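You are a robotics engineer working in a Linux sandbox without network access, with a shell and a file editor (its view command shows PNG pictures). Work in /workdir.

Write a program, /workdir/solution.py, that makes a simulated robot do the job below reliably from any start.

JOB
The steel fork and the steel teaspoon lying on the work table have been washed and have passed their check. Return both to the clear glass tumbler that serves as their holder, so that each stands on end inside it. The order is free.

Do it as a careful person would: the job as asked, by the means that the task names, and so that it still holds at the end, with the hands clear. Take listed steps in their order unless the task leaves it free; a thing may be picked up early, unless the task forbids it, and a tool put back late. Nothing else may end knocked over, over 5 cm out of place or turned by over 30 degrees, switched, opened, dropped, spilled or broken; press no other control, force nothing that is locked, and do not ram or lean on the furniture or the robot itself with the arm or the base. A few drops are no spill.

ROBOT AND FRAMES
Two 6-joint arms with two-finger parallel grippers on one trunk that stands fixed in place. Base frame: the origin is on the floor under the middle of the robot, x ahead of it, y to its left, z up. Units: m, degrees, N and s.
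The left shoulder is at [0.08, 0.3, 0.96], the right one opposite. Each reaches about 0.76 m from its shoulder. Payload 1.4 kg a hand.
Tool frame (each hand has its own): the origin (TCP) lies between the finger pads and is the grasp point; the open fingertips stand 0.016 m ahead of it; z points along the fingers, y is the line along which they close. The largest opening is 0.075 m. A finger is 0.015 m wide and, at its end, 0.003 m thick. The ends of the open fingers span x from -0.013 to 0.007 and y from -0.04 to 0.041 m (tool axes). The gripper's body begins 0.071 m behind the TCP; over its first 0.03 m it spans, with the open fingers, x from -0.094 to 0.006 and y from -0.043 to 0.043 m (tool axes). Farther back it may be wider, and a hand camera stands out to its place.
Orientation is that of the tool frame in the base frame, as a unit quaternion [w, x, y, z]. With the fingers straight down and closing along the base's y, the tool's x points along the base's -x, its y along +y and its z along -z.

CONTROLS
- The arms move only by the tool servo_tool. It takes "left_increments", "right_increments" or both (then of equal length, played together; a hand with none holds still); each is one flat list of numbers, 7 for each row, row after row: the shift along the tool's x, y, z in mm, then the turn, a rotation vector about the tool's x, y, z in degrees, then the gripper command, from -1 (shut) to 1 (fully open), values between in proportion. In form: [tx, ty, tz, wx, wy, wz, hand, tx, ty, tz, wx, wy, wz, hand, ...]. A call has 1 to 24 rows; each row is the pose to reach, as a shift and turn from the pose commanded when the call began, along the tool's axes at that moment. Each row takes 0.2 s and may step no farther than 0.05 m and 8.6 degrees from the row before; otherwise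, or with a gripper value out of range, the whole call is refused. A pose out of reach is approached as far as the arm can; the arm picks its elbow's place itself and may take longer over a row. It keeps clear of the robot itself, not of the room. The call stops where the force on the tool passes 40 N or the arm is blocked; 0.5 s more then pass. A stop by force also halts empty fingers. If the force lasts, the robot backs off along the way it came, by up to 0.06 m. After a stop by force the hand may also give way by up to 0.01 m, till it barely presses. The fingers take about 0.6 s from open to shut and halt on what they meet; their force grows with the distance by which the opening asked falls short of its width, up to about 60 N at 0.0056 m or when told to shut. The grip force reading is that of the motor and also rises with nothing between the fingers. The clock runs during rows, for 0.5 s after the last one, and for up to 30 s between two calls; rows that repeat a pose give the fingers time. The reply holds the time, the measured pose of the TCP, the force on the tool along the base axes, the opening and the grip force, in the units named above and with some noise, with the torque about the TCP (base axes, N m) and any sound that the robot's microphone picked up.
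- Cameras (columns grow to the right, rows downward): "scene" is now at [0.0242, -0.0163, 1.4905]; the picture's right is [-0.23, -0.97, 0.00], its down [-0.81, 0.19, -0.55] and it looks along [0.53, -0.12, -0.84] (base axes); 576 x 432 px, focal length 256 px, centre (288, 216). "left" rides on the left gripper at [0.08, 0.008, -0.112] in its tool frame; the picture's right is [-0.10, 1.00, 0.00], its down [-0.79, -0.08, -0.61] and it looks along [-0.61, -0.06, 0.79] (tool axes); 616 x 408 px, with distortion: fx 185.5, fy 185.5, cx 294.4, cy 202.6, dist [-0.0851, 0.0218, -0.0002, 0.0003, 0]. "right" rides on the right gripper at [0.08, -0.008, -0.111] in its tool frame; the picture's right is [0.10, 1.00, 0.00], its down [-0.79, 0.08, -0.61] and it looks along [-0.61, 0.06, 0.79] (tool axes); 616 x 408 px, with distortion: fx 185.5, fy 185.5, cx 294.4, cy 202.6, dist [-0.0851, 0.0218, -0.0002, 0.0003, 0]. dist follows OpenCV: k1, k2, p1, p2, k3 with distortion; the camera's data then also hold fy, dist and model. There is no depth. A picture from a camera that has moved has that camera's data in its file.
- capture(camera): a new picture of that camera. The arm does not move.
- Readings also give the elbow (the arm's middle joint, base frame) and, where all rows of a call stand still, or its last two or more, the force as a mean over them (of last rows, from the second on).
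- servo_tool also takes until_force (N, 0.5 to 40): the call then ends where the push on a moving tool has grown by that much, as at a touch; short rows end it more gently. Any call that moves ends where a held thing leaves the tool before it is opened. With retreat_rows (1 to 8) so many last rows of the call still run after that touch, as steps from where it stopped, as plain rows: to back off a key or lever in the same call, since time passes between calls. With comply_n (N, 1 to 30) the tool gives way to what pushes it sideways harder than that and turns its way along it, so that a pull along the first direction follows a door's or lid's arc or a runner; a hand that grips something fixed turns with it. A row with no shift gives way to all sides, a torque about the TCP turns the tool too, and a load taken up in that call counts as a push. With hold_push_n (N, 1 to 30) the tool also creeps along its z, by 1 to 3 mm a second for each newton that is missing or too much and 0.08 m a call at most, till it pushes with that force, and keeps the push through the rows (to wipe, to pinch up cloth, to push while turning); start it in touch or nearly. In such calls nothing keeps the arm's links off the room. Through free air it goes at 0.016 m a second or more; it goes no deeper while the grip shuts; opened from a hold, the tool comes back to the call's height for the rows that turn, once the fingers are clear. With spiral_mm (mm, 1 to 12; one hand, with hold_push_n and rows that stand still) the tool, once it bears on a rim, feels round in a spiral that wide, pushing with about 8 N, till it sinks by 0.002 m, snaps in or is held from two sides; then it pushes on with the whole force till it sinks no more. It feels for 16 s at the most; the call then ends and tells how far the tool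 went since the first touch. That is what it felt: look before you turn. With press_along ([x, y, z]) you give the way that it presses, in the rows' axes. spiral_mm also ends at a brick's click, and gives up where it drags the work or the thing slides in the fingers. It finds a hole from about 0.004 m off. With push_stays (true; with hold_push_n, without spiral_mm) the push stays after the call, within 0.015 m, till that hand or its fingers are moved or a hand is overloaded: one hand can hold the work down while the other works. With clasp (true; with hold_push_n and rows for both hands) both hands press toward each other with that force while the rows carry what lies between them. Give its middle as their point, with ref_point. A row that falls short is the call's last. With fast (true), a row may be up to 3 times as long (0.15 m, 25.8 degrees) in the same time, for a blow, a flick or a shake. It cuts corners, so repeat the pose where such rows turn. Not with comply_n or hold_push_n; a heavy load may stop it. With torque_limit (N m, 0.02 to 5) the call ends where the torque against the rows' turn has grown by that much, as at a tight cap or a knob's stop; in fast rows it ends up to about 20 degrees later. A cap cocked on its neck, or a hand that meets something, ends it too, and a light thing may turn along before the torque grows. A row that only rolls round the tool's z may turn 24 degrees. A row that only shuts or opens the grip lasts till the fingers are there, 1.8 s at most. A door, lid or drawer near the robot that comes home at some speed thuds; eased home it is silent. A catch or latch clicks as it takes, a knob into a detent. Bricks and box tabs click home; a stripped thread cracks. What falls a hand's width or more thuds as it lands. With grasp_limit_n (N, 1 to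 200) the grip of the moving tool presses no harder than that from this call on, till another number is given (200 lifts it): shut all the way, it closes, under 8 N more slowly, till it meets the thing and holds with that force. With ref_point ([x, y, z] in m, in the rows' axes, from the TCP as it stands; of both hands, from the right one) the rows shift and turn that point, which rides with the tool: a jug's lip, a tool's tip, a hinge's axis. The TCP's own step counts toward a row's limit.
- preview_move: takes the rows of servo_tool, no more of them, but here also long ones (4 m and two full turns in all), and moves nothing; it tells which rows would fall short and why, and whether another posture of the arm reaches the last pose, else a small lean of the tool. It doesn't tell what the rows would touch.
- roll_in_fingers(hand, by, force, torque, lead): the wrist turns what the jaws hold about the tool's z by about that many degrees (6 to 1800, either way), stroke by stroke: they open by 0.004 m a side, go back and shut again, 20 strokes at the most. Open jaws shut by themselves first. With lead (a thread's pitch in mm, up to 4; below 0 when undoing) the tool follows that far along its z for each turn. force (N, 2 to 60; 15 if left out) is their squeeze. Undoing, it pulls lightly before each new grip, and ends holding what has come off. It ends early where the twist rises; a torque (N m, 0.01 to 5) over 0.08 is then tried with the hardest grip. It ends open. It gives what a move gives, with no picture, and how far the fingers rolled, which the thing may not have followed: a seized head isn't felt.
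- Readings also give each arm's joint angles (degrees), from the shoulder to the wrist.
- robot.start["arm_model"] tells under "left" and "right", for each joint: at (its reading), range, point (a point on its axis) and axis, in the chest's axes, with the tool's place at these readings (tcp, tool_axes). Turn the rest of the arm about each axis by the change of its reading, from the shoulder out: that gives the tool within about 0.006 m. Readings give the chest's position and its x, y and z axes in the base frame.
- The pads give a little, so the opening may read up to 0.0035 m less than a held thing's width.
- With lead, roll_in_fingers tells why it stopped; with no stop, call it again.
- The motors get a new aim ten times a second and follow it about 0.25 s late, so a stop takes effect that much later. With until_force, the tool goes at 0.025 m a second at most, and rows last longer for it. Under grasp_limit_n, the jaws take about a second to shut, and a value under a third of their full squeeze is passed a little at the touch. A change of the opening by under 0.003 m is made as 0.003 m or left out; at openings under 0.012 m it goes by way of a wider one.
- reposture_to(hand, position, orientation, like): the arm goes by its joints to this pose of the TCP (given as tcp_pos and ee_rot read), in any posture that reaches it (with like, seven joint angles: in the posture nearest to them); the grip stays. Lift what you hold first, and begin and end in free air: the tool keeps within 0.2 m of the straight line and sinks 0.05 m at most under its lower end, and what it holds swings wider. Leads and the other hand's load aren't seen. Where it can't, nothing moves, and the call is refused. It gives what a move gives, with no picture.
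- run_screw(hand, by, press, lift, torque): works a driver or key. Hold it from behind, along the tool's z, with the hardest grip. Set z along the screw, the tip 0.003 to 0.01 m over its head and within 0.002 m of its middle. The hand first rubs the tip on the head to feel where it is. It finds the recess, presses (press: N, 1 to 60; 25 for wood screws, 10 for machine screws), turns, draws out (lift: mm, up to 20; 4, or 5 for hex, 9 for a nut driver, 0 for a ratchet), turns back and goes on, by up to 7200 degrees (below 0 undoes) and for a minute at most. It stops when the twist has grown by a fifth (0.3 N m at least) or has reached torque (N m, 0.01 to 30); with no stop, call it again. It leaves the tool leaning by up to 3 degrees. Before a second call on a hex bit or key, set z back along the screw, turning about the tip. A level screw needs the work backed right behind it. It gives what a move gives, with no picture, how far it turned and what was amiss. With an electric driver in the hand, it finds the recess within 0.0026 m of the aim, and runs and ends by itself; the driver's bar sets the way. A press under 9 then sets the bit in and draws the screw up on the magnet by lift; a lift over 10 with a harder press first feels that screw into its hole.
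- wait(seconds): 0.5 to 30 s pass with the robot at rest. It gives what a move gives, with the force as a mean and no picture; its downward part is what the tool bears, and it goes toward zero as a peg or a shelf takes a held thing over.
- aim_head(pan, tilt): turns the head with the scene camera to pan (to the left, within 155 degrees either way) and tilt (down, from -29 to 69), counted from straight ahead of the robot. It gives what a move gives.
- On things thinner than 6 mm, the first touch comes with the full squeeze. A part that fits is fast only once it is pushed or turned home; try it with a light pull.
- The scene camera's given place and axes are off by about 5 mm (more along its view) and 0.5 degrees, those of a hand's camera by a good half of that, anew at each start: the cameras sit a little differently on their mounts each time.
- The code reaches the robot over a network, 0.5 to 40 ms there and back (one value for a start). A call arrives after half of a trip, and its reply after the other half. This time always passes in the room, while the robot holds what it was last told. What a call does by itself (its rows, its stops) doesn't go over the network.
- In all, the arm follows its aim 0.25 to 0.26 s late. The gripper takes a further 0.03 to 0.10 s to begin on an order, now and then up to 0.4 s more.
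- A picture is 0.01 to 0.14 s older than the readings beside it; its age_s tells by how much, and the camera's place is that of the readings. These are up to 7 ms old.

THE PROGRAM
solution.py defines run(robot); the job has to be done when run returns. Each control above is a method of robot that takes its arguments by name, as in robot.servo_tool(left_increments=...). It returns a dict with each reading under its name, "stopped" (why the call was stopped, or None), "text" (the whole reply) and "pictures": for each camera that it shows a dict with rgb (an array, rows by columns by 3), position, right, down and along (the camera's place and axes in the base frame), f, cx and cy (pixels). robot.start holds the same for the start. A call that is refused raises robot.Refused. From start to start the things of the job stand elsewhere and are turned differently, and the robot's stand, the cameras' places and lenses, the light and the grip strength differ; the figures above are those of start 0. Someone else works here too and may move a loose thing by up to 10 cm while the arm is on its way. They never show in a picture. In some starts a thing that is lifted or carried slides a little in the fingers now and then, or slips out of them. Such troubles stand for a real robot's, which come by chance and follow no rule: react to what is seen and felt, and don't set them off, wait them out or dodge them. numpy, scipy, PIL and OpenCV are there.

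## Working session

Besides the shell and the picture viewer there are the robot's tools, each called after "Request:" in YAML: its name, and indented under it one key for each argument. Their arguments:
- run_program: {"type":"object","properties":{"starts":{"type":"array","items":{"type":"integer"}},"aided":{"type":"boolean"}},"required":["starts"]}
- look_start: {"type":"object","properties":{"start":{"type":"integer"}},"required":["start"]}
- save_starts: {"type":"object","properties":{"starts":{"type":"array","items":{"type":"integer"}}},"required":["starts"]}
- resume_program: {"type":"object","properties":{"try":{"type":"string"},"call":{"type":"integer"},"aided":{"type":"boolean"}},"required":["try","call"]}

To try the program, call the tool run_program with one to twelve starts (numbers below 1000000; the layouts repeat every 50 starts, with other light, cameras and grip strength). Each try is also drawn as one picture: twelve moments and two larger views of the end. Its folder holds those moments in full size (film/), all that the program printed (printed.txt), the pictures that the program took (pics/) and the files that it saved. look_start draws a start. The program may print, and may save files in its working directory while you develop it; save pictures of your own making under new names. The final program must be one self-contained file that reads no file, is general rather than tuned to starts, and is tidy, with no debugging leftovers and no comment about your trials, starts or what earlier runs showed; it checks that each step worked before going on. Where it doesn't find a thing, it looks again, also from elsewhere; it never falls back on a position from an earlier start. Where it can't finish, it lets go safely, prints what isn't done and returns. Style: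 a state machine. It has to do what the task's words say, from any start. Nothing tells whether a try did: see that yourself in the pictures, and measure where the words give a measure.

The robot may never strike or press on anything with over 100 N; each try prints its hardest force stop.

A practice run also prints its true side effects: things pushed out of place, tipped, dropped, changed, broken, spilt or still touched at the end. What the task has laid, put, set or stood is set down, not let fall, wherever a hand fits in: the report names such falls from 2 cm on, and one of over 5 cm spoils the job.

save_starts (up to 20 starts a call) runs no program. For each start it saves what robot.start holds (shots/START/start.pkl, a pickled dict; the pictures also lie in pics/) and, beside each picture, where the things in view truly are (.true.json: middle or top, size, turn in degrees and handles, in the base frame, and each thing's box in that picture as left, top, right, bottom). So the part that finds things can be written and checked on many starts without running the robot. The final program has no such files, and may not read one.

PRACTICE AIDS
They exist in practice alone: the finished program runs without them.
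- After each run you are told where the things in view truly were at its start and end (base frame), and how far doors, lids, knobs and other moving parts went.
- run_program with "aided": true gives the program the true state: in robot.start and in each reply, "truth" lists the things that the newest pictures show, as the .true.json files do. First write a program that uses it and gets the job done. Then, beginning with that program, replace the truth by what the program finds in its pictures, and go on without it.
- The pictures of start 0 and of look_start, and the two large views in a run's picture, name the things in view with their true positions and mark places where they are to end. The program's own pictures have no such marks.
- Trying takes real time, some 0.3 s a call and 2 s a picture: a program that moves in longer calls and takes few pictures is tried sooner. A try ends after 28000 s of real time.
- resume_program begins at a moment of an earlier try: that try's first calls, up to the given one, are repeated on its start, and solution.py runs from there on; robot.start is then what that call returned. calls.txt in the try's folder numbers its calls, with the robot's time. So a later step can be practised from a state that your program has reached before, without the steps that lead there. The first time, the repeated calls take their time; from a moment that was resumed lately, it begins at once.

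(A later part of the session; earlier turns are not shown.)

Request:
run_program:
  starts: [0,8,18]
  aided: true

```text
start 0: the program ran to its end; ended at 130 s after 93 calls; force stops 0; side effects: none; picture: runs/009_start0/film.png
truly, at the start (base frame, m): fork middle [0.432, -0.012, 0.911], turned -110.0 degrees; tumbler top [0.61, -0.175, 0.912], turned 93.0 degrees; teaspoon middle [0.413, -0.211, 0.907], turned -147.0 degrees; tumbler middle [0.61, -0.175, 0.946], turned 93.0 degrees; cutlery drawer middle [0.556, 0.027, 0.768], slid to 0.0 (shut 0.0, open 0.34); utensil drawer middle [0.556, -0.55, 0.768], slid to 0.0 (shut 0.0, open 0.34)
truly, at the end (base frame, m): fork middle [0.641, -0.172, 0.992], turned 176.0 degrees; tumbler top [0.61, -0.175, 0.912], turned 93.0 degrees; teaspoon middle [0.625, -0.183, 0.969], turned -171.0 degrees; utensil drawer middle [0.556, -0.55, 0.768], slid to 0.0 (shut 0.0, open 0.34)
truly, parts that move: cutlery drawer slides from 0 (shut) to 340 (open) mm: 0 at the start, 0 to 0 on the way, 0 at the end; utensil drawer slides from 0 (shut) to 340 (open) mm: 0 at the start, 0 to 0 on the way, 0 at the end; wire clamp lever turns from 0 (shut) to 155 (open) degrees: -0 at the start, -0 to -0 on the way, -0 at the end; wooden jar lid turns from 0 (shut) to 125 (open) degrees: -0 at the start, -0 to -0 on the way, -0 at the end; wire clamp bow slides from 0 (shut) to 9 (open) mm: 1.5 at the start, 1.5 to 1.5 on the way, 1.5 at the end; wire clamp loop turns from 0 (shut) to 235 (open) degrees: -0.3 at the start, -0.3 to -0.3 on the way, -0.3 at the end
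teaspoon at [ 0.413 -0.211  0.9  ] -147 right z [-0.09  0.   -1.  ] side 1 lay None 0.3s
  touch True zc -0.1 w 0.0068 0.0068 tilt 13 [0.925, 0.948]
  offset [ 1.  0. -3.] cost 0.10 q [ 13.  25. 101. -24.   0.  -0.]
  offset [ 2.  1. -4.] cost 0.10 q [ 13.  25. 101. -24.   0.  -0.]
  inside None miss [-0.  1.  1.] rel [22.  5. 70.] 72 [0.912, 1.051] glass [0. 0. 0.]
  open rel [13.  2. 55.] 54 [0.906, 1.029]
  final rel [13.  2. 55.] 54 [0.906, 1.029] glass [0. 0. 0.] lean 35
fork at [ 0.432 -0.012  0.9  ] -110 left z [ 0.05  0.14 -0.99] side 1 lay None 1.6s
   !! 53 stopped in row 6 (left hand): the held thing left the tool; the commanded pose is now the measured one None []
  touch True zc 0.2 w 0.0078 0.0 tilt 0 [0.9, 0.922]
fork at [ 0.435 -0.01   0.9  ] -112 left z [ 0.05  0.14 -0.99] side 1 lay None 1.7s
  touch True zc 0.5 w 0.0078 0.0078 tilt 1 [0.933, 0.956]
  offset [-16. -10.  -6.] cost 2.51 q [-36.  51.  74. -41.  -5. -15.]
  offset [-13. -15.  -6.] cost 2.57 q [-36.  50.  74. -40.  -4.  -7.]
  inside None miss [-1.  1. -1.] rel [ -4.  32. 100.] 99 [0.913, 1.11] glass [0. 0. 0.]
  open rel [31.  3. 80.] 60 [0.902, 1.082]
  final rel [31.  3. 80.] 60 [0.902, 1.082] glass [0. 0. 0.] lean 38

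start 8: the program ran to its end; ended at 315 s after 211 calls; force stops 0; side effects: none; picture: runs/009_start8/film.png
truly, at the start (base frame, m): fork middle [0.496, 0.142, 0.911], turned 66.0 degrees; tumbler top [0.771, -0.013, 0.912], turned 14.0 degrees; teaspoon middle [0.532, -0.141, 0.907], turned -55.0 degrees; cutlery drawer middle [0.556, 0.077, 0.768], slid to 0.0 (shut 0.0, open 0.34); utensil drawer middle [0.556, -0.5, 0.768], slid to 0.0 (shut 0.0, open 0.34)
truly, at the end (base frame, m): fork middle [0.742, 0.003, 0.989], turned -27.0 degrees; tumbler top [0.771, -0.013, 0.912], turned 14.0 degrees; teaspoon middle [0.46, -0.081, 0.907], turned -51.0 degrees; utensil drawer middle [0.556, -0.5, 0.768], slid to 0.0 (shut 0.0, open 0.34)
truly, parts that move: cutlery drawer slides from 0 (shut) to 340 (open) mm: 0 at the start, 0 to 0 on the way, 0 at the end; utensil drawer slides from 0 (shut) to 340 (open) mm: 0 at the start, 0 to 0 on the way, 0 at the end; wooden jar lid turns from 0 (shut) to 125 (open) degrees: -0 at the start, -0 to -0 on the way, -0 at the end
right z [ 0.33  0.13 -0.94] side 1 lay None 0.3s
  touch True zc 2.0 w 0.0013 0.0008 tilt 71 [0.916, 0.955]
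teaspoon at [ 0.502 -0.15   0.9  ] -87 right z [ 0.05  0.14 -0.99] side 1 lay None 0.3s
   !! 62 stopped in row 6 (right hand): the held thing left the tool; the commanded pose is now the measured one None []
  touch True zc 2.6 w 0.007 0.0 tilt 13 [0.897, 0.918]
teaspoon at [ 0.5   -0.147  0.9  ] -94 right z [-0.09  0.14 -0.99] side 1 lay None 0.3s
  touch True zc 1.8 w 0.007 0.007 tilt 12 [0.93, 0.95]
   !! 79 stopped in row 14 (right hand): the held thing left the tool; the commanded pose is now the measured one None []
teaspoon at [0.587 0.001 0.9  ] -75 left z [ 0.64  0.13 -0.75] side -1 lay (array([ 0.46, -0.09,  0.9 ]), -45) 1.0s
  touch True zc 11.7 w 0.0057 0.0057 tilt 2 [0.925, 0.941]
   !! 94 stopped in row 5 (left hand): the held thing left the tool; the commanded pose is now the measured one None []
  laid [0.582, -0.023, 0.907] -76.0 18
teaspoon at [ 0.582 -0.023  0.9  ] -76 right z [-0.41  0.31 -0.86] side -1 lay (array([ 0.46, -0.09,  0.9 ]), -45) 1.0s
  touch True zc 1.7 w 0.0049 0.0052 tilt 18 [0.932, 0.954]
  lay True 17 [0.896, 0.922]
  laid [0.46, -0.081, 0.907] -51.0 13
fork at [0.496 0.142 0.9  ] 66 left z [ 0.19 -0.14 -0.97] side 1 lay None 0.3s
  touch True zc 6.2 w 0.0078 0.0078 tilt 1 [0.926, 0.949]
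   !! 131 stopped in row 12 (left hand): the held thing left the tool; the commanded pose is now the measured one None []
fork at [0.565 0.079 0.9  ] 77 left z [-0.17 -0.34 -0.93] side 1 lay (array([0.49, 0.18, 0.9 ]), 60) 0.9s
  touch True zc 13.2 w 0.006 0.006 tilt 6 [0.925, 0.95]
   !! 147 stopped in row 6 (left hand): the held thing left the tool; the commanded pose is now the measured one None []
  laid [0.548, 0.107, 0.911] 79.0 0
fork at [0.548 0.107 0.9  ] 79 left z [ 0.   -0.17 -0.98] side -1 lay (array([0.49, 0.18, 0.9 ]), 60) 0.8s
  touch True zc 6.9 w 0.006 0.006 tilt 1 [0.928, 0.95]
  lay True 0 [0.9, 0.922]
  laid [0.486, 0.177, 0.911] 61.0 0
fork at [0.486 0.177 0.9  ] 61 left z [ 0.19  0.   -0.98] side 1 lay None 0.4s
  touch True zc 3.2 w 0.0078 0.0078 tilt 1 [0.929, 0.951]
  offset [11.  2.  3.] cost 0.14 q [-24.  54.  64. -37.   0.   0.]
  offset [11.  4.  2.] cost 0.14 q [-24.  55.  63. -37.   0.   0.]
  inside None miss [-1.  0. -2.] rel [-31.  16.  97.] 105 [0.912, 1.106] glass [0. 0. 0.]
  open rel [-29.  16.  77.] 135 [0.912, 1.066]
  final rel [-29.  16.  77.] 135 [0.912, 1.066] glass [0. 0. 0.] lean 38

start 18: the program ran to its end; ended at 283 s after 181 calls; force stops 0; side effects: none; picture: runs/009_start18/film.png
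truly, at the start (base frame, m): fork middle [0.59, 0.122, 0.911], turned 13.0 degrees; tumbler top [0.768, -0.087, 0.912], turned 160.0 degrees; teaspoon middle [0.576, -0.116, 0.907], turned -16.0 degrees; cutlery drawer middle [0.556, 0.077, 0.768], slid to 0.0 (shut 0.0, open 0.34); utensil drawer middle [0.556, -0.5, 0.768], slid to 0.0 (shut 0.0, open 0.34)
truly, at the end (base frame, m): fork middle [0.738, -0.097, 0.99], turned 19.0 degrees; tumbler top [0.768, -0.087, 0.912], turned 161.0 degrees; teaspoon middle [0.742, -0.083, 0.974], turned -64.0 degrees; utensil drawer middle [0.556, -0.5, 0.768], slid to 0.0 (shut 0.0, open 0.34)
truly, parts that move: cutlery drawer slides from 0 (shut) to 340 (open) mm: 0 at the start, 0 to 0 on the way, 0 at the end; utensil drawer slides from 0 (shut) to 340 (open) mm: 0 at the start, 0 to 0 on the way, 0 at the end; wire clamp lever turns from 0 (shut) to 155 (open) degrees: -0 at the start, -0 to -0 on the way, -0 at the end; wooden jar lid turns from 0 (shut) to 125 (open) degrees: -0 at the start, -0 to -0 on the way, -0 at the end; wire clamp bow slides from 0 (shut) to 9 (open) mm: 1.5 at the start, 1.5 to 1.5 on the way, 1.5 at the end
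 lay (array([ 0.52, -0.15,  0.9 ]), -45) 1.1s
  touch True zc 5.0 w 0.0053 0.0053 tilt 6 [0.929, 0.948]
  lay True 5 [0.899, 0.915]
  laid [0.518, -0.152, 0.907] -44.0 5
teaspoon at [ 0.518 -0.152  0.9  ] -44 right z [ 0.33  0.   -0.95] side 1 lay None 0.3s
  touch True zc 2.7 w 0.0069 0.0069 tilt 1 [0.928, 0.944]
   !! 36 stopped in row 11 (right hand): the held thing left the tool; the commanded pose is now the measured one None []
teaspoon at [ 0.556 -0.118  0.9  ] -61 right z [ 0.21  0.17 -0.96] side 1 lay (array([ 0.52, -0.12,  0.9 ]), -45) 1.1s
  touch True zc 6.0 w 0.0053 0.0053 tilt 15 [0.928, 0.95]
  lay True 15 [0.896, 0.918]
  laid [0.519, -0.123, 0.907] -45.0 18
teaspoon at [ 0.519 -0.123  0.9  ] -45 right z [ 0.33  0.   -0.95] side 1 lay None 0.3s
  touch True zc 2.6 w 0.0064 0.0064 tilt 15 [0.929, 0.952]
  offset [ 8. -2.  5.] cost 0.27 q [ 18.  47.  71. -25.  -2.  -7.]
  offset [ 8. -3.  4.] cost 0.27 q [ 19.  47.  71. -25.  -2.  -7.]
  inside None miss [-0. -0.  1.] rel [-21.  -5.  71.] 107 [0.913, 1.052] glass [0. 0. 0.]
  open rel [-28.  -4.  65.] 114 [0.91, 1.045]
  final rel [-28.  -2.  65.] 114 [0.909, 1.045] glass [0. 0. 0.] lean 25
fork at [0.59  0.122 0.9  ] 13 left z [ 0.5   0.   -0.87] side -1 lay (array([0.52, 0.  , 0.9 ]), -30) 2.3s
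   !! 108 stopped in row 6 (left hand): the held thing left the tool; the commanded pose is now the measured one None []
  touch True zc 0.5 w 0.0062 0.0 tilt 0 [0.9, 0.922]
fork at [0.585 0.122 0.9  ] 13 left z [ 0.5   0.   -0.87] side -1 lay (array([0.52, 0.  , 0.9 ]), -30) 2.7s
  touch True zc 0.6 w 0.0062 0.0062 tilt 1 [0.931, 0.957]
   !! 123 stopped in row 7 (left hand): the held thing left the tool; the commanded pose is now the measured one None []
  laid [0.565, 0.034, 0.902] -10.0 175
fork at [0.565 0.034 0.9  ] -10 left z [ 0.5   0.   -0.87] side -1 lay (array([0.52, 0.  , 0.9 ]), -30) 2.4s
  touch True zc 1.5 w 0.0062 0.0062 tilt 176 [0.917, 0.953]
  lay True 175 [0.882, 0.922]
  laid [0.524, 0.002, 0.902] -29.0 175
fork at [0.524 0.002 0.9  ] -29 right z [ 0.33  0.13 -0.94] side 1 lay None 1.9s
  touch True zc 6.0 w 0.0076 0.0076 tilt 177 [0.907, 0.94]
  offset [ 6. -3. 15.] cost 0.70 q [ 17.  46.  78. -40.  -1.  -0.]
  offset [ 8. -4. 15.] cost 0.70 q [ 17.  46.  78. -40.  -1.  -0.]
  inside None miss [-0.  0.  1.] rel [-15.  -5.  97.] 72 [0.913, 1.105] glass [0. 0. 0.]
  open rel [-30. -10.  78.] 58 [0.902, 1.079]
  final rel [-30. -10.  78.] 58 [0.902, 1.079] glass [0. 0. 0.] lean 38
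```

```bash
cd /workdir && cat runs/009_start8/printed.txt | head -20; sed -n 1,100p runs/009_start8/calls_log.txt | cut -c1-330
```

```text
teaspoon at [ 0.532 -0.141  0.9  ] -55 right z [ 0.33  0.13 -0.94] side 1 lay None 0.3s
  touch True zc 2.0 w 0.0 0.0 tilt 18 [0.896, 0.919]
teaspoon at [ 0.535 -0.141  0.9  ] -57 right z [ 0.33  0.13 -0.94] side 1 lay None 0.3s
  touch True zc 2.2 w 0.0 0.0 tilt 18 [0.896, 0.919]
teaspoon at [ 0.536 -0.142  0.9  ] -57 right z [ 0.33  0.13 -0.94] side 1 lay None 0.3s
  touch True zc 2.0 w 0.0013 0.0008 tilt 71 [0.916, 0.955]
teaspoon at [ 0.502 -0.15   0.9  ] -87 right z [ 0.05  0.14 -0.99] side 1 lay None 0.3s
   !! 62 stopped in row 6 (right hand): the held thing left the tool; the commanded pose is now the measured one None []
  touch True zc 2.6 w 0.007 0.0 tilt 13 [0.897, 0.918]
teaspoon at [ 0.5   -0.147  0.9  ] -94 right z [-0.09  0.14 -0.99] side 1 lay None 0.3s
  touch True zc 1.8 w 0.007 0.007 tilt 12 [0.93, 0.95]
   !! 79 stopped in row 14 (right hand): the held thing left the tool; the commanded pose is now the measured one None []
teaspoon at [0.587 0.001 0.9  ] -75 left z [ 0.64  0.13 -0.75] side -1 lay (array([ 0.46, -0.09,  0.9 ]), -45) 1.0s
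  touch True zc 11.7 w 0.0057 0.0057 tilt 2 [0.925, 0.941]
   !! 94 stopped in row 5 (left hand): the held thing left the tool; the commanded pose is now the measured one None []
  laid [0.582, -0.023, 0.907] -76.0 18
teaspoon at [ 0.582 -0.023  0.9  ] -76 right z [-0.41  0.31 -0.86] side -1 lay (array([ 0.46, -0.09,  0.9 ]), -45) 1.0s
  touch True zc 1.7 w 0.0049 0.0052 tilt 18 [0.932, 0.954]
  lay True 17 [0.896, 0.922]
  laid [0.46, -0.081, 0.907] -51.0 13
1 left 6 1.7 [0.2902, 0.2475, 0.9866] [0.2, 2.1, -1.6] 0.0749 0.0 None [] [('f', [0.496, 0.142, 0.911], 66.0, 0, [0.9, 0.922]), ('t', [0.532, -0.141, 0.907], -55.0, 0, [0.9, 0.914])] [0.771, -0.013, 0.912]
2 left 14 5.1 [0.2447, 0.5168, 1.0806] [-0.7, -0.1, 0.4] 0.0749 0.0 None [] [('f', [0.496, 0.142, 0.911], 66.0, 0, [0.9, 0.922]), ('t', [0.532, -0.141, 0.907], -55.0, 0, [0.9, 0.914])] [0.771, -0.013, 0.912]
3 right 6 6.8 [0.2864, -0.2468, 0.9855] [-1.0, -1.5, -3.4] 0.0749 0.1 None [] [('f', [0.496, 0.142, 0.911], 66.0, 0, [0.9, 0.922]), ('t', [0.532, -0.141, 0.907], -55.0, 0, [0.9, 0.914])] [0.771, -0.013, 0.912]
4 right 14 10.3 [0.2427, -0.5183, 1.0804] [2.5, -0.7, 4.6] 0.0749 0.0 None [] [('f', [0.496, 0.142, 0.911], 66.0, 0, [0.9, 0.922]), ('t', [0.532, -0.141, 0.907], -55.0, 0, [0.9, 0.914])] [0.771, -0.013, 0.912]
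5 aim_head {'pan': 0, 'tilt': 48}
6 capture {'camera': 'scene'}
7 right 24 17.2 [0.4796, -0.2353, 1.0143] [-2.9, -2.5, -1.0] 0.0359 0.0 None [] [('f', [0.496, 0.142, 0.911], 66.0, 0, [0.9, 0.922]), ('t', [0.532, -0.141, 0.907], -55.0, 0, [0.9, 0.914])] [0.771, -0.013, 0.912]
8 right 6 18.9 [0.5083, -0.115, 0.9527] [-6.4, -5.3, -1.5] 0.0359 0.1 None [] [('f', [0.496, 0.142, 0.911], 66.0, 0, [0.9, 0.922]), ('t', [0.532, -0.141, 0.907], -55.0, 0, [0.9, 0.914])] [0.771, -0.013, 0.912]
9 capture {'camera': 'right'}
10 right 4 20.2 [0.5105, -0.113, 0.9301] [-2.1, -0.8, 1.0] 0.0359 0.1 None [] [('f', [0.496, 0.142, 0.911], 66.0, 0, [0.9, 0.922]), ('t', [0.532, -0.141, 0.907], -55.0, 0, [0.9, 0.914])] [0.771, -0.013, 0.912]
11 right 1 20.9 [0.5105, -0.1136, 0.9254] [-1.2, -0.7, -0.1] 0.0359 0.2 None [] [('f', [0.496, 0.142, 0.911], 66.0, 0, [0.9, 0.922]), ('t', [0.532, -0.141, 0.907], -55.0, 0, [0.9, 0.914])] [0.771, -0.013, 0.912]
12 right 1 21.6 [0.5107, -0.1128, 0.9229] [-0.1, 0.0, 2.2] 0.0359 0.0 None [] [('f', [0.496, 0.142, 0.911], 66.0, 0, [0.9, 0.922]), ('t', [0.532, -0.141, 0.907], -55.0, 0, [0.9, 0.914])] [0.771, -0.013, 0.912]
13 right 1 22.4 [0.5106, -0.113, 0.9194] [0.9, -0.5, 2.4] 0.0359 0.0 None [] [('f', [0.496, 0.142, 0.911], 66.0, 0, [0.9, 0.922]), ('t', [0.532, -0.141, 0.907], -55.0, 0, [0.9, 0.914])] [0.771, -0.013, 0.912]
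14 right 1 23.1 [0.5107, -0.1133, 0.9192] [2.1, 0.6, 4.5] 0.0359 0.4 None [] [('f', [0.496, 0.142, 0.911], 66.0, 0, [0.9, 0.922]), ('t', [0.532, -0.141, 0.907], -55.0, 0, [0.9, 0.914])] [0.771, -0.013, 0.912]
15 capture {'camera': 'right'}
16 right 6 25.0 [0.5113, -0.1119, 0.9147] [-6.0, -4.2, -1.1] 0.0 2.3 None [] [('f', [0.496, 0.142, 0.911], 66.0, 0, [0.9, 0.922]), ('t', [0.536, -0.14, 0.907], -57.0, 14, [0.897, 0.918])] [0.771, -0.013, 0.912]
17 right 6 26.7 [0.509, -0.1138, 0.9464] [0.0, 0.4, -2.2] 0.0 2.1 None [] [('f', [0.496, 0.142, 0.911], 66.0, 0, [0.9, 0.922]), ('t', [0.535, -0.141, 0.907], -57.0, 18, [0.896, 0.919])] [0.771, -0.013, 0.912]
18 right 4 28.4 [0.5089, -0.1136, 0.9463] [-1.6, -1.0, -1.1] 0.0359 0.1 None [] [('f', [0.496, 0.142, 0.911], 66.0, 0, [0.9, 0.922]), ('t', [0.535, -0.141, 0.907], -57.0, 18, [0.896, 0.919])] [0.771, -0.013, 0.912]
19 right 24 33.8 [0.2847, -0.4765, 1.0536] [3.2, 0.4, 2.5] 0.0359 0.1 None [] [('f', [0.496, 0.142, 0.911], 66.0, 0, [0.9, 0.922]), ('t', [0.535, -0.141, 0.907], -57.0, 18, [0.896, 0.919])] [0.771, -0.013, 0.912]
20 right 6 35.5 [0.2437, -0.5185, 1.0771] [-2.5, 1.6, -4.0] 0.0359 0.1 None [] [('f', [0.496, 0.142, 0.911], 66.0, 0, [0.9, 0.922]), ('t', [0.535, -0.141, 0.907], -57.0, 18, [0.896, 0.919])] [0.771, -0.013, 0.912]
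21 capture {'camera': 'scene'}
22 right 24 41.1 [0.4834, -0.2349, 1.0174] [-2.0, -2.0, -0.9] 0.0359 0.1 None [] [('f', [0.496, 0.142, 0.911], 66.0, 0, [0.9, 0.922]), ('t', [0.535, -0.141, 0.907], -57.0, 18, [0.896, 0.919])] [0.771, -0.013, 0.912]
23 right 6 42.9 [0.5133, -0.1143, 0.9535] [-8.5, -6.3, -3.1] 0.0359 0.1 None [] [('f', [0.496, 0.142, 0.911], 66.0, 0, [0.9, 0.922]), ('t', [0.535, -0.141, 0.907], -57.0, 18, [0.896, 0.919])] [0.771, -0.013, 0.912]
24 capture {'camera': 'right'}
25 right 4 44.2 [0.5144, -0.1131, 0.9301] [1.4, -0.1, 1.7] 0.0359 0.0 None [] [('f', [0.496, 0.142, 0.911], 66.0, 0, [0.9, 0.922]), ('t', [0.535, -0.141, 0.907], -57.0, 18, [0.896, 0.919])] [0.771, -0.013, 0.912]
26 right 1 44.9 [0.5142, -0.1127, 0.9265] [2.9, 1.9, 1.6] 0.0359 0.2 None [] [('f', [0.496, 0.142, 0.911], 66.0, 0, [0.9, 0.922]), ('t', [0.535, -0.141, 0.907], -57.0, 18, [0.896, 0.919])] [0.771, -0.013, 0.912]
27 right 1 45.6 [0.515, -0.1127, 0.9232] [0.0, -0.9, 1.3] 0.0359 0.0 None [] [('f', [0.496, 0.142, 0.911], 66.0, 0, [0.9, 0.922]), ('t', [0.535, -0.141, 0.907], -57.0, 18, [0.896, 0.919])] [0.771, -0.013, 0.912]
28 right 1 46.3 [0.5147, -0.1122, 0.9195] [0.5, 0.5, 2.4] 0.0359 0.0 None [] [('f', [0.496, 0.142, 0.911], 66.0, 0, [0.9, 0.922]), ('t', [0.535, -0.141, 0.907], -57.0, 18, [0.896, 0.919])] [0.771, -0.013, 0.912]
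29 right 1 47.0 [0.5148, -0.1127, 0.9194] [2.7, 3.4, 4.3] 0.0359 0.0 None [] [('f', [0.496, 0.142, 0.911], 66.0, 0, [0.9, 0.922]), ('t', [0.535, -0.141, 0.907], -57.0, 18, [0.896, 0.919])] [0.771, -0.013, 0.912]
30 capture {'camera': 'right'}
31 right 6 48.8 [0.5167, -0.1133, 0.918] [-2.3, -1.8, 2.3] 0.0 10.5 None [] [('f', [0.496, 0.142, 0.911], 66.0, 0, [0.9, 0.922]), ('t', [0.537, -0.141, 0.907], -57.0, 6, [0.898, 0.916])] [0.771, -0.013, 0.912]
32 right 6 50.5 [0.5145, -0.113, 0.9516] [0.2, 0.0, 0.2] 0.0 10.6 None [] [('f', [0.496, 0.142, 0.911], 66.0, 0, [0.9, 0.922]), ('t', [0.536, -0.142, 0.907], -57.0, 18, [0.896, 0.919])] [0.771, -0.013, 0.912]
33 right 4 52.0 [0.514, -0.1137, 0.9514] [-4.3, -3.0, -1.4] 0.0359 0.2 None [] [('f', [0.496, 0.142, 0.911], 66.0, 0, [0.9, 0.922]), ('t', [0.536, -0.142, 0.907], -57.0, 18, [0.896, 0.919])] [0.771, -0.013, 0.912]
34 right 24 57.4 [0.2867, -0.4753, 1.0553] [0.1, 1.5, -0.9] 0.0359 0.1 None [] [('f', [0.496, 0.142, 0.911], 66.0, 0, [0.9, 0.922]), ('t', [0.536, -0.142, 0.907], -57.0, 18, [0.896, 0.919])] [0.771, -0.013, 0.912]
35 right 6 59.1 [0.2439, -0.5178, 1.0764] [-2.8, 2.4, -4.2] 0.0359 0.0 None [] [('f', [0.496, 0.142, 0.911], 66.0, 0, [0.9, 0.922]), ('t', [0.536, -0.142, 0.907], -57.0, 18, [0.896, 0.919])] [0.771, -0.013, 0.912]
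36 capture {'camera': 'scene'}
37 right 24 64.8 [0.4838, -0.2375, 1.0177] [-5.7, -2.1, -3.1] 0.0359 0.1 None [] [('f', [0.496, 0.142, 0.911], 66.0, 0, [0.9, 0.922]), ('t', [0.536, -0.142, 0.907], -57.0, 18, [0.896, 0.919])] [0.771, -0.013, 0.912]
38 right 6 66.5 [0.5123, -0.1165, 0.9526] [-7.5, -6.5, -3.3] 0.0359 0.1 None [] [('f', [0.496, 0.142, 0.911], 66.0, 0, [0.9, 0.922]), ('t', [0.536, -0.142, 0.907], -57.0, 18, [0.896, 0.919])] [0.771, -0.013, 0.912]
39 capture {'camera': 'right'}
40 right 4 67.8 [0.5148, -0.1141, 0.93] [3.2, 0.8, 2.8] 0.0359 0.1 None [] [('f', [0.496, 0.142, 0.911], 66.0, 0, [0.9, 0.922]), ('t', [0.536, -0.142, 0.907], -57.0, 18, [0.896, 0.919])] [0.771, -0.013, 0.912]
41 right 1 68.5 [0.5148, -0.1142, 0.926] [2.1, 1.1, 2.5] 0.0359 0.1 None [] [('f', [0.496, 0.142, 0.911], 66.0, 0, [0.9, 0.922]), ('t', [0.536, -0.142, 0.907], -57.0, 18, [0.896, 0.919])] [0.771, -0.013, 0.912]
42 right 1 69.3 [0.5148, -0.1137, 0.9221] [1.4, 0.8, 1.5] 0.0359 0.1 None [] [('f', [0.496, 0.142, 0.911], 66.0, 0, [0.9, 0.922]), ('t', [0.536, -0.142, 0.907], -57.0, 18, [0.896, 0.919])] [0.771, -0.013, 0.912]
43 right 1 70.0 [0.5155, -0.1134, 0.9194] [0.8, 1.1, 3.0] 0.0359 0.5 None [] [('f', [0.496, 0.142, 0.911], 66.0, 0, [0.9, 0.922]), ('t', [0.536, -0.142, 0.907], -57.0, 18, [0.896, 0.919])] [0.771, -0.013, 0.912]
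44 right 1 70.7 [0.5159, -0.1149, 0.9192] [-0.2, 0.9, 6.3] 0.0359 0.0 None [] [('f', [0.496, 0.142, 0.911], 66.0, 0, [0.9, 0.922]), ('t', [0.536, -0.142, 0.907], -57.0, 18, [0.896, 0.919])] [0.771, -0.013, 0.912]
45 capture {'camera': 'right'}
46 right 6 72.4 [0.5193, -0.1136, 0.9222] [-2.4, -0.7, 2.9] 0.0013 21.1 None [] [('f', [0.496, 0.142, 0.911], 66.0, 0, [0.9, 0.922]), ('t', [0.533, -0.146, 0.91], -71.0, 65, [0.89, 0.93])] [0.771, -0.013, 0.912]
47 right 6 74.1 [0.5141, -0.114, 0.9498] [-4.5, -3.0, -2.1] 0.0008 56.7 None [] [('f', [0.496, 0.142, 0.911], 66.0, 0, [0.9, 0.922]), ('t', [0.527, -0.146, 0.935], -71.0, 71, [0.916, 0.955])] [0.771, -0.013, 0.912]
48 right 4 75.6 [0.514, -0.1138, 0.9496] [-1.6, -0.5, -1.1] 0.0356 0.0 None [] [('f', [0.496, 0.142, 0.911], 66.0, 0, [0.9, 0.922]), ('t', [0.502, -0.15, 0.907], -87.0, 13, [0.897, 0.918])] [0.771, -0.013, 0.912]
49 right 24 81.0 [0.2866, -0.4779, 1.0574] [2.7, -0.5, 2.8] 0.0356 0.1 None [] [('f', [0.496, 0.142, 0.911], 66.0, 0, [0.9, 0.922]), ('t', [0.502, -0.15, 0.907], -87.0, 13, [0.897, 0.918])] [0.771, -0.013, 0.912]
50 right 6 82.7 [0.2431, -0.5188, 1.0781] [-0.8, 3.0, -3.6] 0.0356 0.0 None [] [('f', [0.496, 0.142, 0.911], 66.0, 0, [0.9, 0.922]), ('t', [0.502, -0.15, 0.907], -87.0, 13, [0.897, 0.918])] [0.771, -0.013, 0.912]
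51 capture {'camera': 'scene'}
52 right 24 88.4 [0.4474, -0.2057, 0.9829] [-7.0, -2.5, -3.9] 0.0356 0.1 None [] [('f', [0.496, 0.142, 0.911], 66.0, 0, [0.9, 0.922]), ('t', [0.502, -0.15, 0.907], -87.0, 13, [0.897, 0.918])] [0.771, -0.013, 0.912]
53 right 4 89.7 [0.4959, -0.1213, 0.9515] [-7.5, -4.9, -2.8] 0.0356 0.0 None [] [('f', [0.496, 0.142, 0.911], 66.0, 0, [0.9, 0.922]), ('t', [0.502, -0.15, 0.907], -87.0, 13, [0.897, 0.918])] [0.771, -0.013, 0.912]
54 capture {'camera': 'right'}
55 right 4 91.0 [0.4989, -0.1198, 0.9257] [3.0, 1.8, 1.9] 0.0356 0.1 None [] [('f', [0.496, 0.142, 0.911], 66.0, 0, [0.9, 0.922]), ('t', [0.502, -0.15, 0.907], -87.0, 13, [0.897, 0.918])] [0.771, -0.013, 0.912]
56 right 1 91.7 [0.4989, -0.1196, 0.9217] [2.3, 1.6, 2.0] 0.0356 0.0 None [] [('f', [0.496, 0.142, 0.911], 66.0, 0, [0.9, 0.922]), ('t', [0.502, -0.15, 0.907], -87.0, 13, [0.897, 0.918])] [0.771, -0.013, 0.912]
57 right 1 92.4 [0.4986, -0.1197, 0.9188] [4.3, 2.6, 3.9] 0.0356 0.0 None [] [('f', [0.496, 0.142, 0.911], 66.0, 0, [0.9, 0.922]), ('t', [0.502, -0.15, 0.907], -87.0, 13, [0.897, 0.918])] [0.771, -0.013, 0.912]
58 right 1 93.1 [0.4987, -0.12, 0.9189] [9.1, 5.3, 5.6] 0.0356 0.0 None [] [('f', [0.496, 0.142, 0.911], 66.0, 0, [0.9, 0.922]), ('t', [0.502, -0.15, 0.907], -87.0, 13, [0.897, 0.918])] [0.771, -0.013, 0.912]
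59 right 1 93.8 [0.4985, -0.1197, 0.9188] [6.1, 4.5, 6.5] 0.0356 0.0 None [] [('f', [0.496, 0.142, 0.911], 66.0, 0, [0.9, 0.922]), ('t', [0.502, -0.15, 0.907], -87.0, 13, [0.897, 0.918])] [0.771, -0.013, 0.912]
60 capture {'camera': 'right'}
61 right 6 96.0 [0.4979, -0.12, 0.9158] [-9.2, -4.9, 1.0] 0.007 45.4 None [] [('f', [0.496, 0.142, 0.911], 66.0, 0, [0.9, 0.922]), ('t', [0.493, -0.15, 0.907], -91.0, 19, [0.896, 0.919])] [0.771, -0.013, 0.912]
62 right 6 98.1 [0.4971, -0.12, 0.9519] [-0.1, -1.2, -0.8] 0.0 44.0 stopped in row 6 (right hand): the held thing left the tool; the commanded pose is now the measured one [] [('f', [0.496, 0.142, 0.911], 66.0, 0, [0.9, 0.922]), ('t', [0.5, -0.147, 0.907], -94.0, 13, [0.897, 0.918])] [0.771, -0.013, 0.912]
63 right 4 99.6 [0.497, -0.1201, 0.9518] [-0.7, 0.2, 0.0] 0.0359 0.0 None [] [('f', [0.496, 0.142, 0.911], 66.0, 0, [0.9, 0.922]), ('t', [0.5, -0.147, 0.907], -94.0, 13, [0.897, 0.918])] [0.771, -0.013, 0.912]
64 right 24 105.0 [0.2387, -0.4704, 1.0451] [3.4, -1.2, 3.0] 0.0359 0.2 None [] [('f', [0.496, 0.142, 0.911], 66.0, 0, [0.9, 0.922]), ('t', [0.5, -0.147, 0.907], -94.0, 13, [0.897, 0.918])] [0.771, -0.013, 0.912]
65 right 4 106.3 [0.243, -0.5173, 1.0779] [1.3, 1.5, 0.6] 0.0359 0.2 None [] [('f', [0.496, 0.142, 0.911], 66.0, 0, [0.9, 0.922]), ('t', [0.5, -0.147, 0.907], -94.0, 13, [0.897, 0.918])] [0.771, -0.013, 0.912]
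66 capture {'camera': 'scene'}
67 right 24 112.0 [0.4924, -0.1301, 0.9571] [-11.2, -5.2, -4.0] 0.0359 0.1 None [] [('f', [0.496, 0.142, 0.911], 66.0, 0, [0.9, 0.922]), ('t', [0.5, -0.147, 0.907], -94.0, 13, [0.897, 0.918])] [0.771, -0.013, 0.912]
68 right 1 112.7 [0.5, -0.1186, 0.9514] [3.7, 1.9, 1.9] 0.0359 0.1 None [] [('f', [0.496, 0.142, 0.911], 66.0, 0, [0.9, 0.922]), ('t', [0.5, -0.147, 0.907], -94.0, 13, [0.897, 0.918])] [0.771, -0.013, 0.912]
69 capture {'camera': 'right'}
70 right 4 114.0 [0.4999, -0.1174, 0.9227] [3.7, 1.6, 1.7] 0.0359 0.0 None [] [('f', [0.496, 0.142, 0.911], 66.0, 0, [0.9, 0.922]), ('t', [0.5, -0.147, 0.907], -94.0, 13, [0.897, 0.918])] [0.771, -0.013, 0.912]
71 right 1 114.8 [0.5, -0.1178, 0.9187] [7.9, 4.6, 4.7] 0.0359 0.1 None [] [('f', [0.496, 0.142, 0.911], 66.0, 0, [0.9, 0.922]), ('t', [0.5, -0.147, 0.907], -94.0, 13, [0.897, 0.918])] [0.771, -0.013, 0.912]
72 right 1 115.5 [0.4998, -0.1177, 0.9184] [5.9, 3.0, 4.1] 0.0359 0.0 None [] [('f', [0.496, 0.142, 0.911], 66.0, 0, [0.9, 0.922]), ('t', [0.5, -0.147, 0.907], -94.0, 13, [0.897, 0.918])] [0.771, -0.013, 0.912]
73 right 1 116.3 [0.4997, -0.1178, 0.9183] [5.0, 2.6, 5.2] 0.0359 0.3 None [] [('f', [0.496, 0.142, 0.911], 66.0, 0, [0.9, 0.922]), ('t', [0.5, -0.147, 0.907], -94.0, 13, [0.897, 0.918])] [0.771, -0.013, 0.912]
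74 right 1 117.0 [0.4997, -0.1176, 0.9182] [5.6, 2.5, 7.2] 0.0359 0.4 None [] [('f', [0.496, 0.142, 0.911], 66.0, 0, [0.9, 0.922]), ('t', [0.5, -0.147, 0.907], -94.0, 13, [0.897, 0.918])] [0.771, -0.013, 0.912]
75 capture {'camera': 'right'}
76 right 6 118.7 [0.4986, -0.1173, 0.9155] [-1.5, -0.7, 3.8] 0.007 41.6 None [] [('f', [0.496, 0.142, 0.911], 66.0, 0, [0.9, 0.922]), ('t', [0.49, -0.144, 0.908], -99.0, 12, [0.897, 0.918])] [0.771, -0.013, 0.912]
77 right 6 120.4 [0.4992, -0.1173, 0.9488] [-4.0, -2.6, -2.1] 0.007 42.1 None [] [('f', [0.496, 0.142, 0.911], 66.0, 0, [0.9, 0.922]), ('t', [0.49, -0.144, 0.94], -99.0, 12, [0.93, 0.95])] [0.771, -0.013, 0.912]
78 capture {'camera': 'right'}
79 right 21 123.9 [0.5789, -0.0936, 1.0461] [-2.4, -1.1, -1.9] 0.0 0.1 stopped in row 14 (right hand): the held thing left the tool; the commanded pose is now the measured one [] [('f', [0.496, 0.142, 0.911], 66.0, 0, [0.9, 0.922]), ('t', [0.587, 0.001, 0.907], -75.0, 5, [0.899, 0.916])] [0.771, -0.013, 0.912]
80 right 4 125.4 [0.579, -0.0936, 1.046] [-0.3, -0.1, 0.5] 0.0359 0.0 None [] [('f', [0.496, 0.142, 0.911], 66.0, 0, [0.9, 0.922]), ('t', [0.587, 0.001, 0.907], -75.0, 5, [0.899, 0.915])] [0.771, -0.013, 0.912]
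81 left 2 126.4 [0.2439, 0.5176, 1.0787] [1.1, 1.0, 1.0] 0.0749 0.1 None [] [('f', [0.496, 0.142, 0.911], 66.0, 0, [0.9, 0.922]), ('t', [0.587, 0.001, 0.907], -75.0, 5, [0.899, 0.915])] [0.771, -0.013, 0.912]
82 right 21 131.2 [0.2453, -0.519, 1.0784] [0.7, 0.7, -0.9] 0.0359 0.1 None [] [('f', [0.496, 0.142, 0.911], 66.0, 0, [0.9, 0.922]), ('t', [0.587, 0.001, 0.907], -75.0, 5, [0.899, 0.915])] [0.771, -0.013, 0.912]
83 capture {'camera': 'scene'}
84 left 24 137.6 [0.5537, 0.072, 0.9852] [-12.6, 4.5, -4.1] 0.0359 0.0 None [] [('f', [0.496, 0.142, 0.911], 66.0, 0, [0.9, 0.922]), ('t', [0.587, 0.001, 0.907], -75.0, 5, [0.899, 0.915])] [0.771, -0.013, 0.912]
85 left 3 138.7 [0.5839, 0.0131, 0.9554] [-11.9, 6.1, -4.2] 0.0359 0.0 None [] [('f', [0.496, 0.142, 0.911], 66.0, 0, [0.9, 0.922]), ('t', [0.587, 0.001, 0.907], -75.0, 5, [0.899, 0.915])] [0.771, -0.013, 0.912]
86 capture {'camera': 'left'}
87 left 4 140.1 [0.5834, 0.0127, 0.9289] [9.5, -3.1, 5.3] 0.0359 0.3 None [] [('f', [0.496, 0.142, 0.911], 66.0, 0, [0.9, 0.922]), ('t', [0.587, 0.001, 0.907], -75.0, 5, [0.899, 0.915])] [0.771, -0.013, 0.912]
88 left 1 140.8 [0.5834, 0.0131, 0.9287] [11.4, -3.9, 7.1] 0.0359 0.2 None [] [('f', [0.496, 0.142, 0.911], 66.0, 0, [0.9, 0.922]), ('t', [0.587, 0.001, 0.907], -75.0, 5, [0.899, 0.915])] [0.771, -0.013, 0.912]
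89 left 1 141.5 [0.5831, 0.013, 0.9282] [5.5, -1.8, 5.6] 0.0361 0.3 None [] [('f', [0.496, 0.142, 0.911], 66.0, 0, [0.9, 0.922]), ('t', [0.587, 0.001, 0.907], -75.0, 5, [0.899, 0.915])] [0.771, -0.013, 0.912]
90 capture {'camera': 'left'}
91 left 6 143.4 [0.5843, 0.0113, 0.9269] [6.8, -2.1, 4.5] 0.0057 29.3 None [] [('f', [0.496, 0.142, 0.911], 66.0, 0, [0.9, 0.922]), ('t', [0.591, 0.001, 0.907], -77.0, 2, [0.9, 0.915])] [0.771, -0.013, 0.912]
92 left 5 144.9 [0.5837, 0.012, 0.9529] [-14.6, 5.8, -4.6] 0.0057 29.9 None [] [('f', [0.496, 0.142, 0.911], 66.0, 0, [0.9, 0.922]), ('t', [0.589, 0.001, 0.933], -77.0, 2, [0.925, 0.941])] [0.771, -0.013, 0.912]
93 capture {'camera': 'left'}
94 left 8 147.3 [0.5189, -0.0623, 0.9757] [-0.7, -0.2, -0.1] 0.0 43.8 stopped in row 5 (left hand): the held thing left the tool; the commanded pose is now the measured one [] [('f', [0.496, 0.142, 0.911], 66.0, 0, [0.9, 0.922]), ('t', [0.582, -0.023, 0.907], -76.0, 18, [0.896, 0.919])] [0.771, -0.013, 0.912]
95 left 4 148.8 [0.5189, -0.0622, 0.9757] [-1.6, 1.3, -1.0] 0.0239 0.1 None [] [('f', [0.496, 0.142, 0.911], 66.0, 0, [0.9, 0.922]), ('t', [0.582, -0.023, 0.907], -76.0, 18, [0.896, 0.919])] [0.771, -0.013, 0.912]
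96 left 7 150.7 [0.4539, -0.0825, 0.9458] [2.0, -0.8, -1.5] 0.0239 0.0 None [] [('f', [0.496, 0.142, 0.911], 66.0, 0, [0.9, 0.922]), ('t', [0.582, -0.023, 0.907], -76.0, 18, [0.896, 0.919])] [0.771, -0.013, 0.912]
97 left 24 156.2 [0.236, 0.5043, 1.0711] [-1.0, -3.1, -5.1] 0.0239 0.1 None [] [('f', [0.496, 0.142, 0.911], 66.0, 0, [0.9, 0.922]), ('t', [0.582, -0.023, 0.907], -76.0, 18, [0.896, 0.919])] [0.771, -0.013, 0.912]
98 left 1 156.9 [0.2434, 0.5156, 1.0776] [1.3, 0.1, 1.4] 0.0239 0.1 None [] [('f', [0.496, 0.142, 0.911], 66.0, 0, [0.9, 0.922]), ('t', [0.582, -0.023, 0.907], -76.0, 18, [0.896, 0.919])] [0.771, -0.013, 0.912]
99 capture {'camera': 'scene'}
100 right 23 163.1 [0.5763, -0.0261, 0.9452] [-2.6, -1.4, 0.6] 0.0359 0.0 None [] [('f', [0.496, 0.142, 0.911], 66.0, 0, [0.9, 0.922]), ('t', [0.582, -0.023, 0.907], -76.0, 18, [0.896, 0.919])] [0.771, -0.013, 0.912]
```

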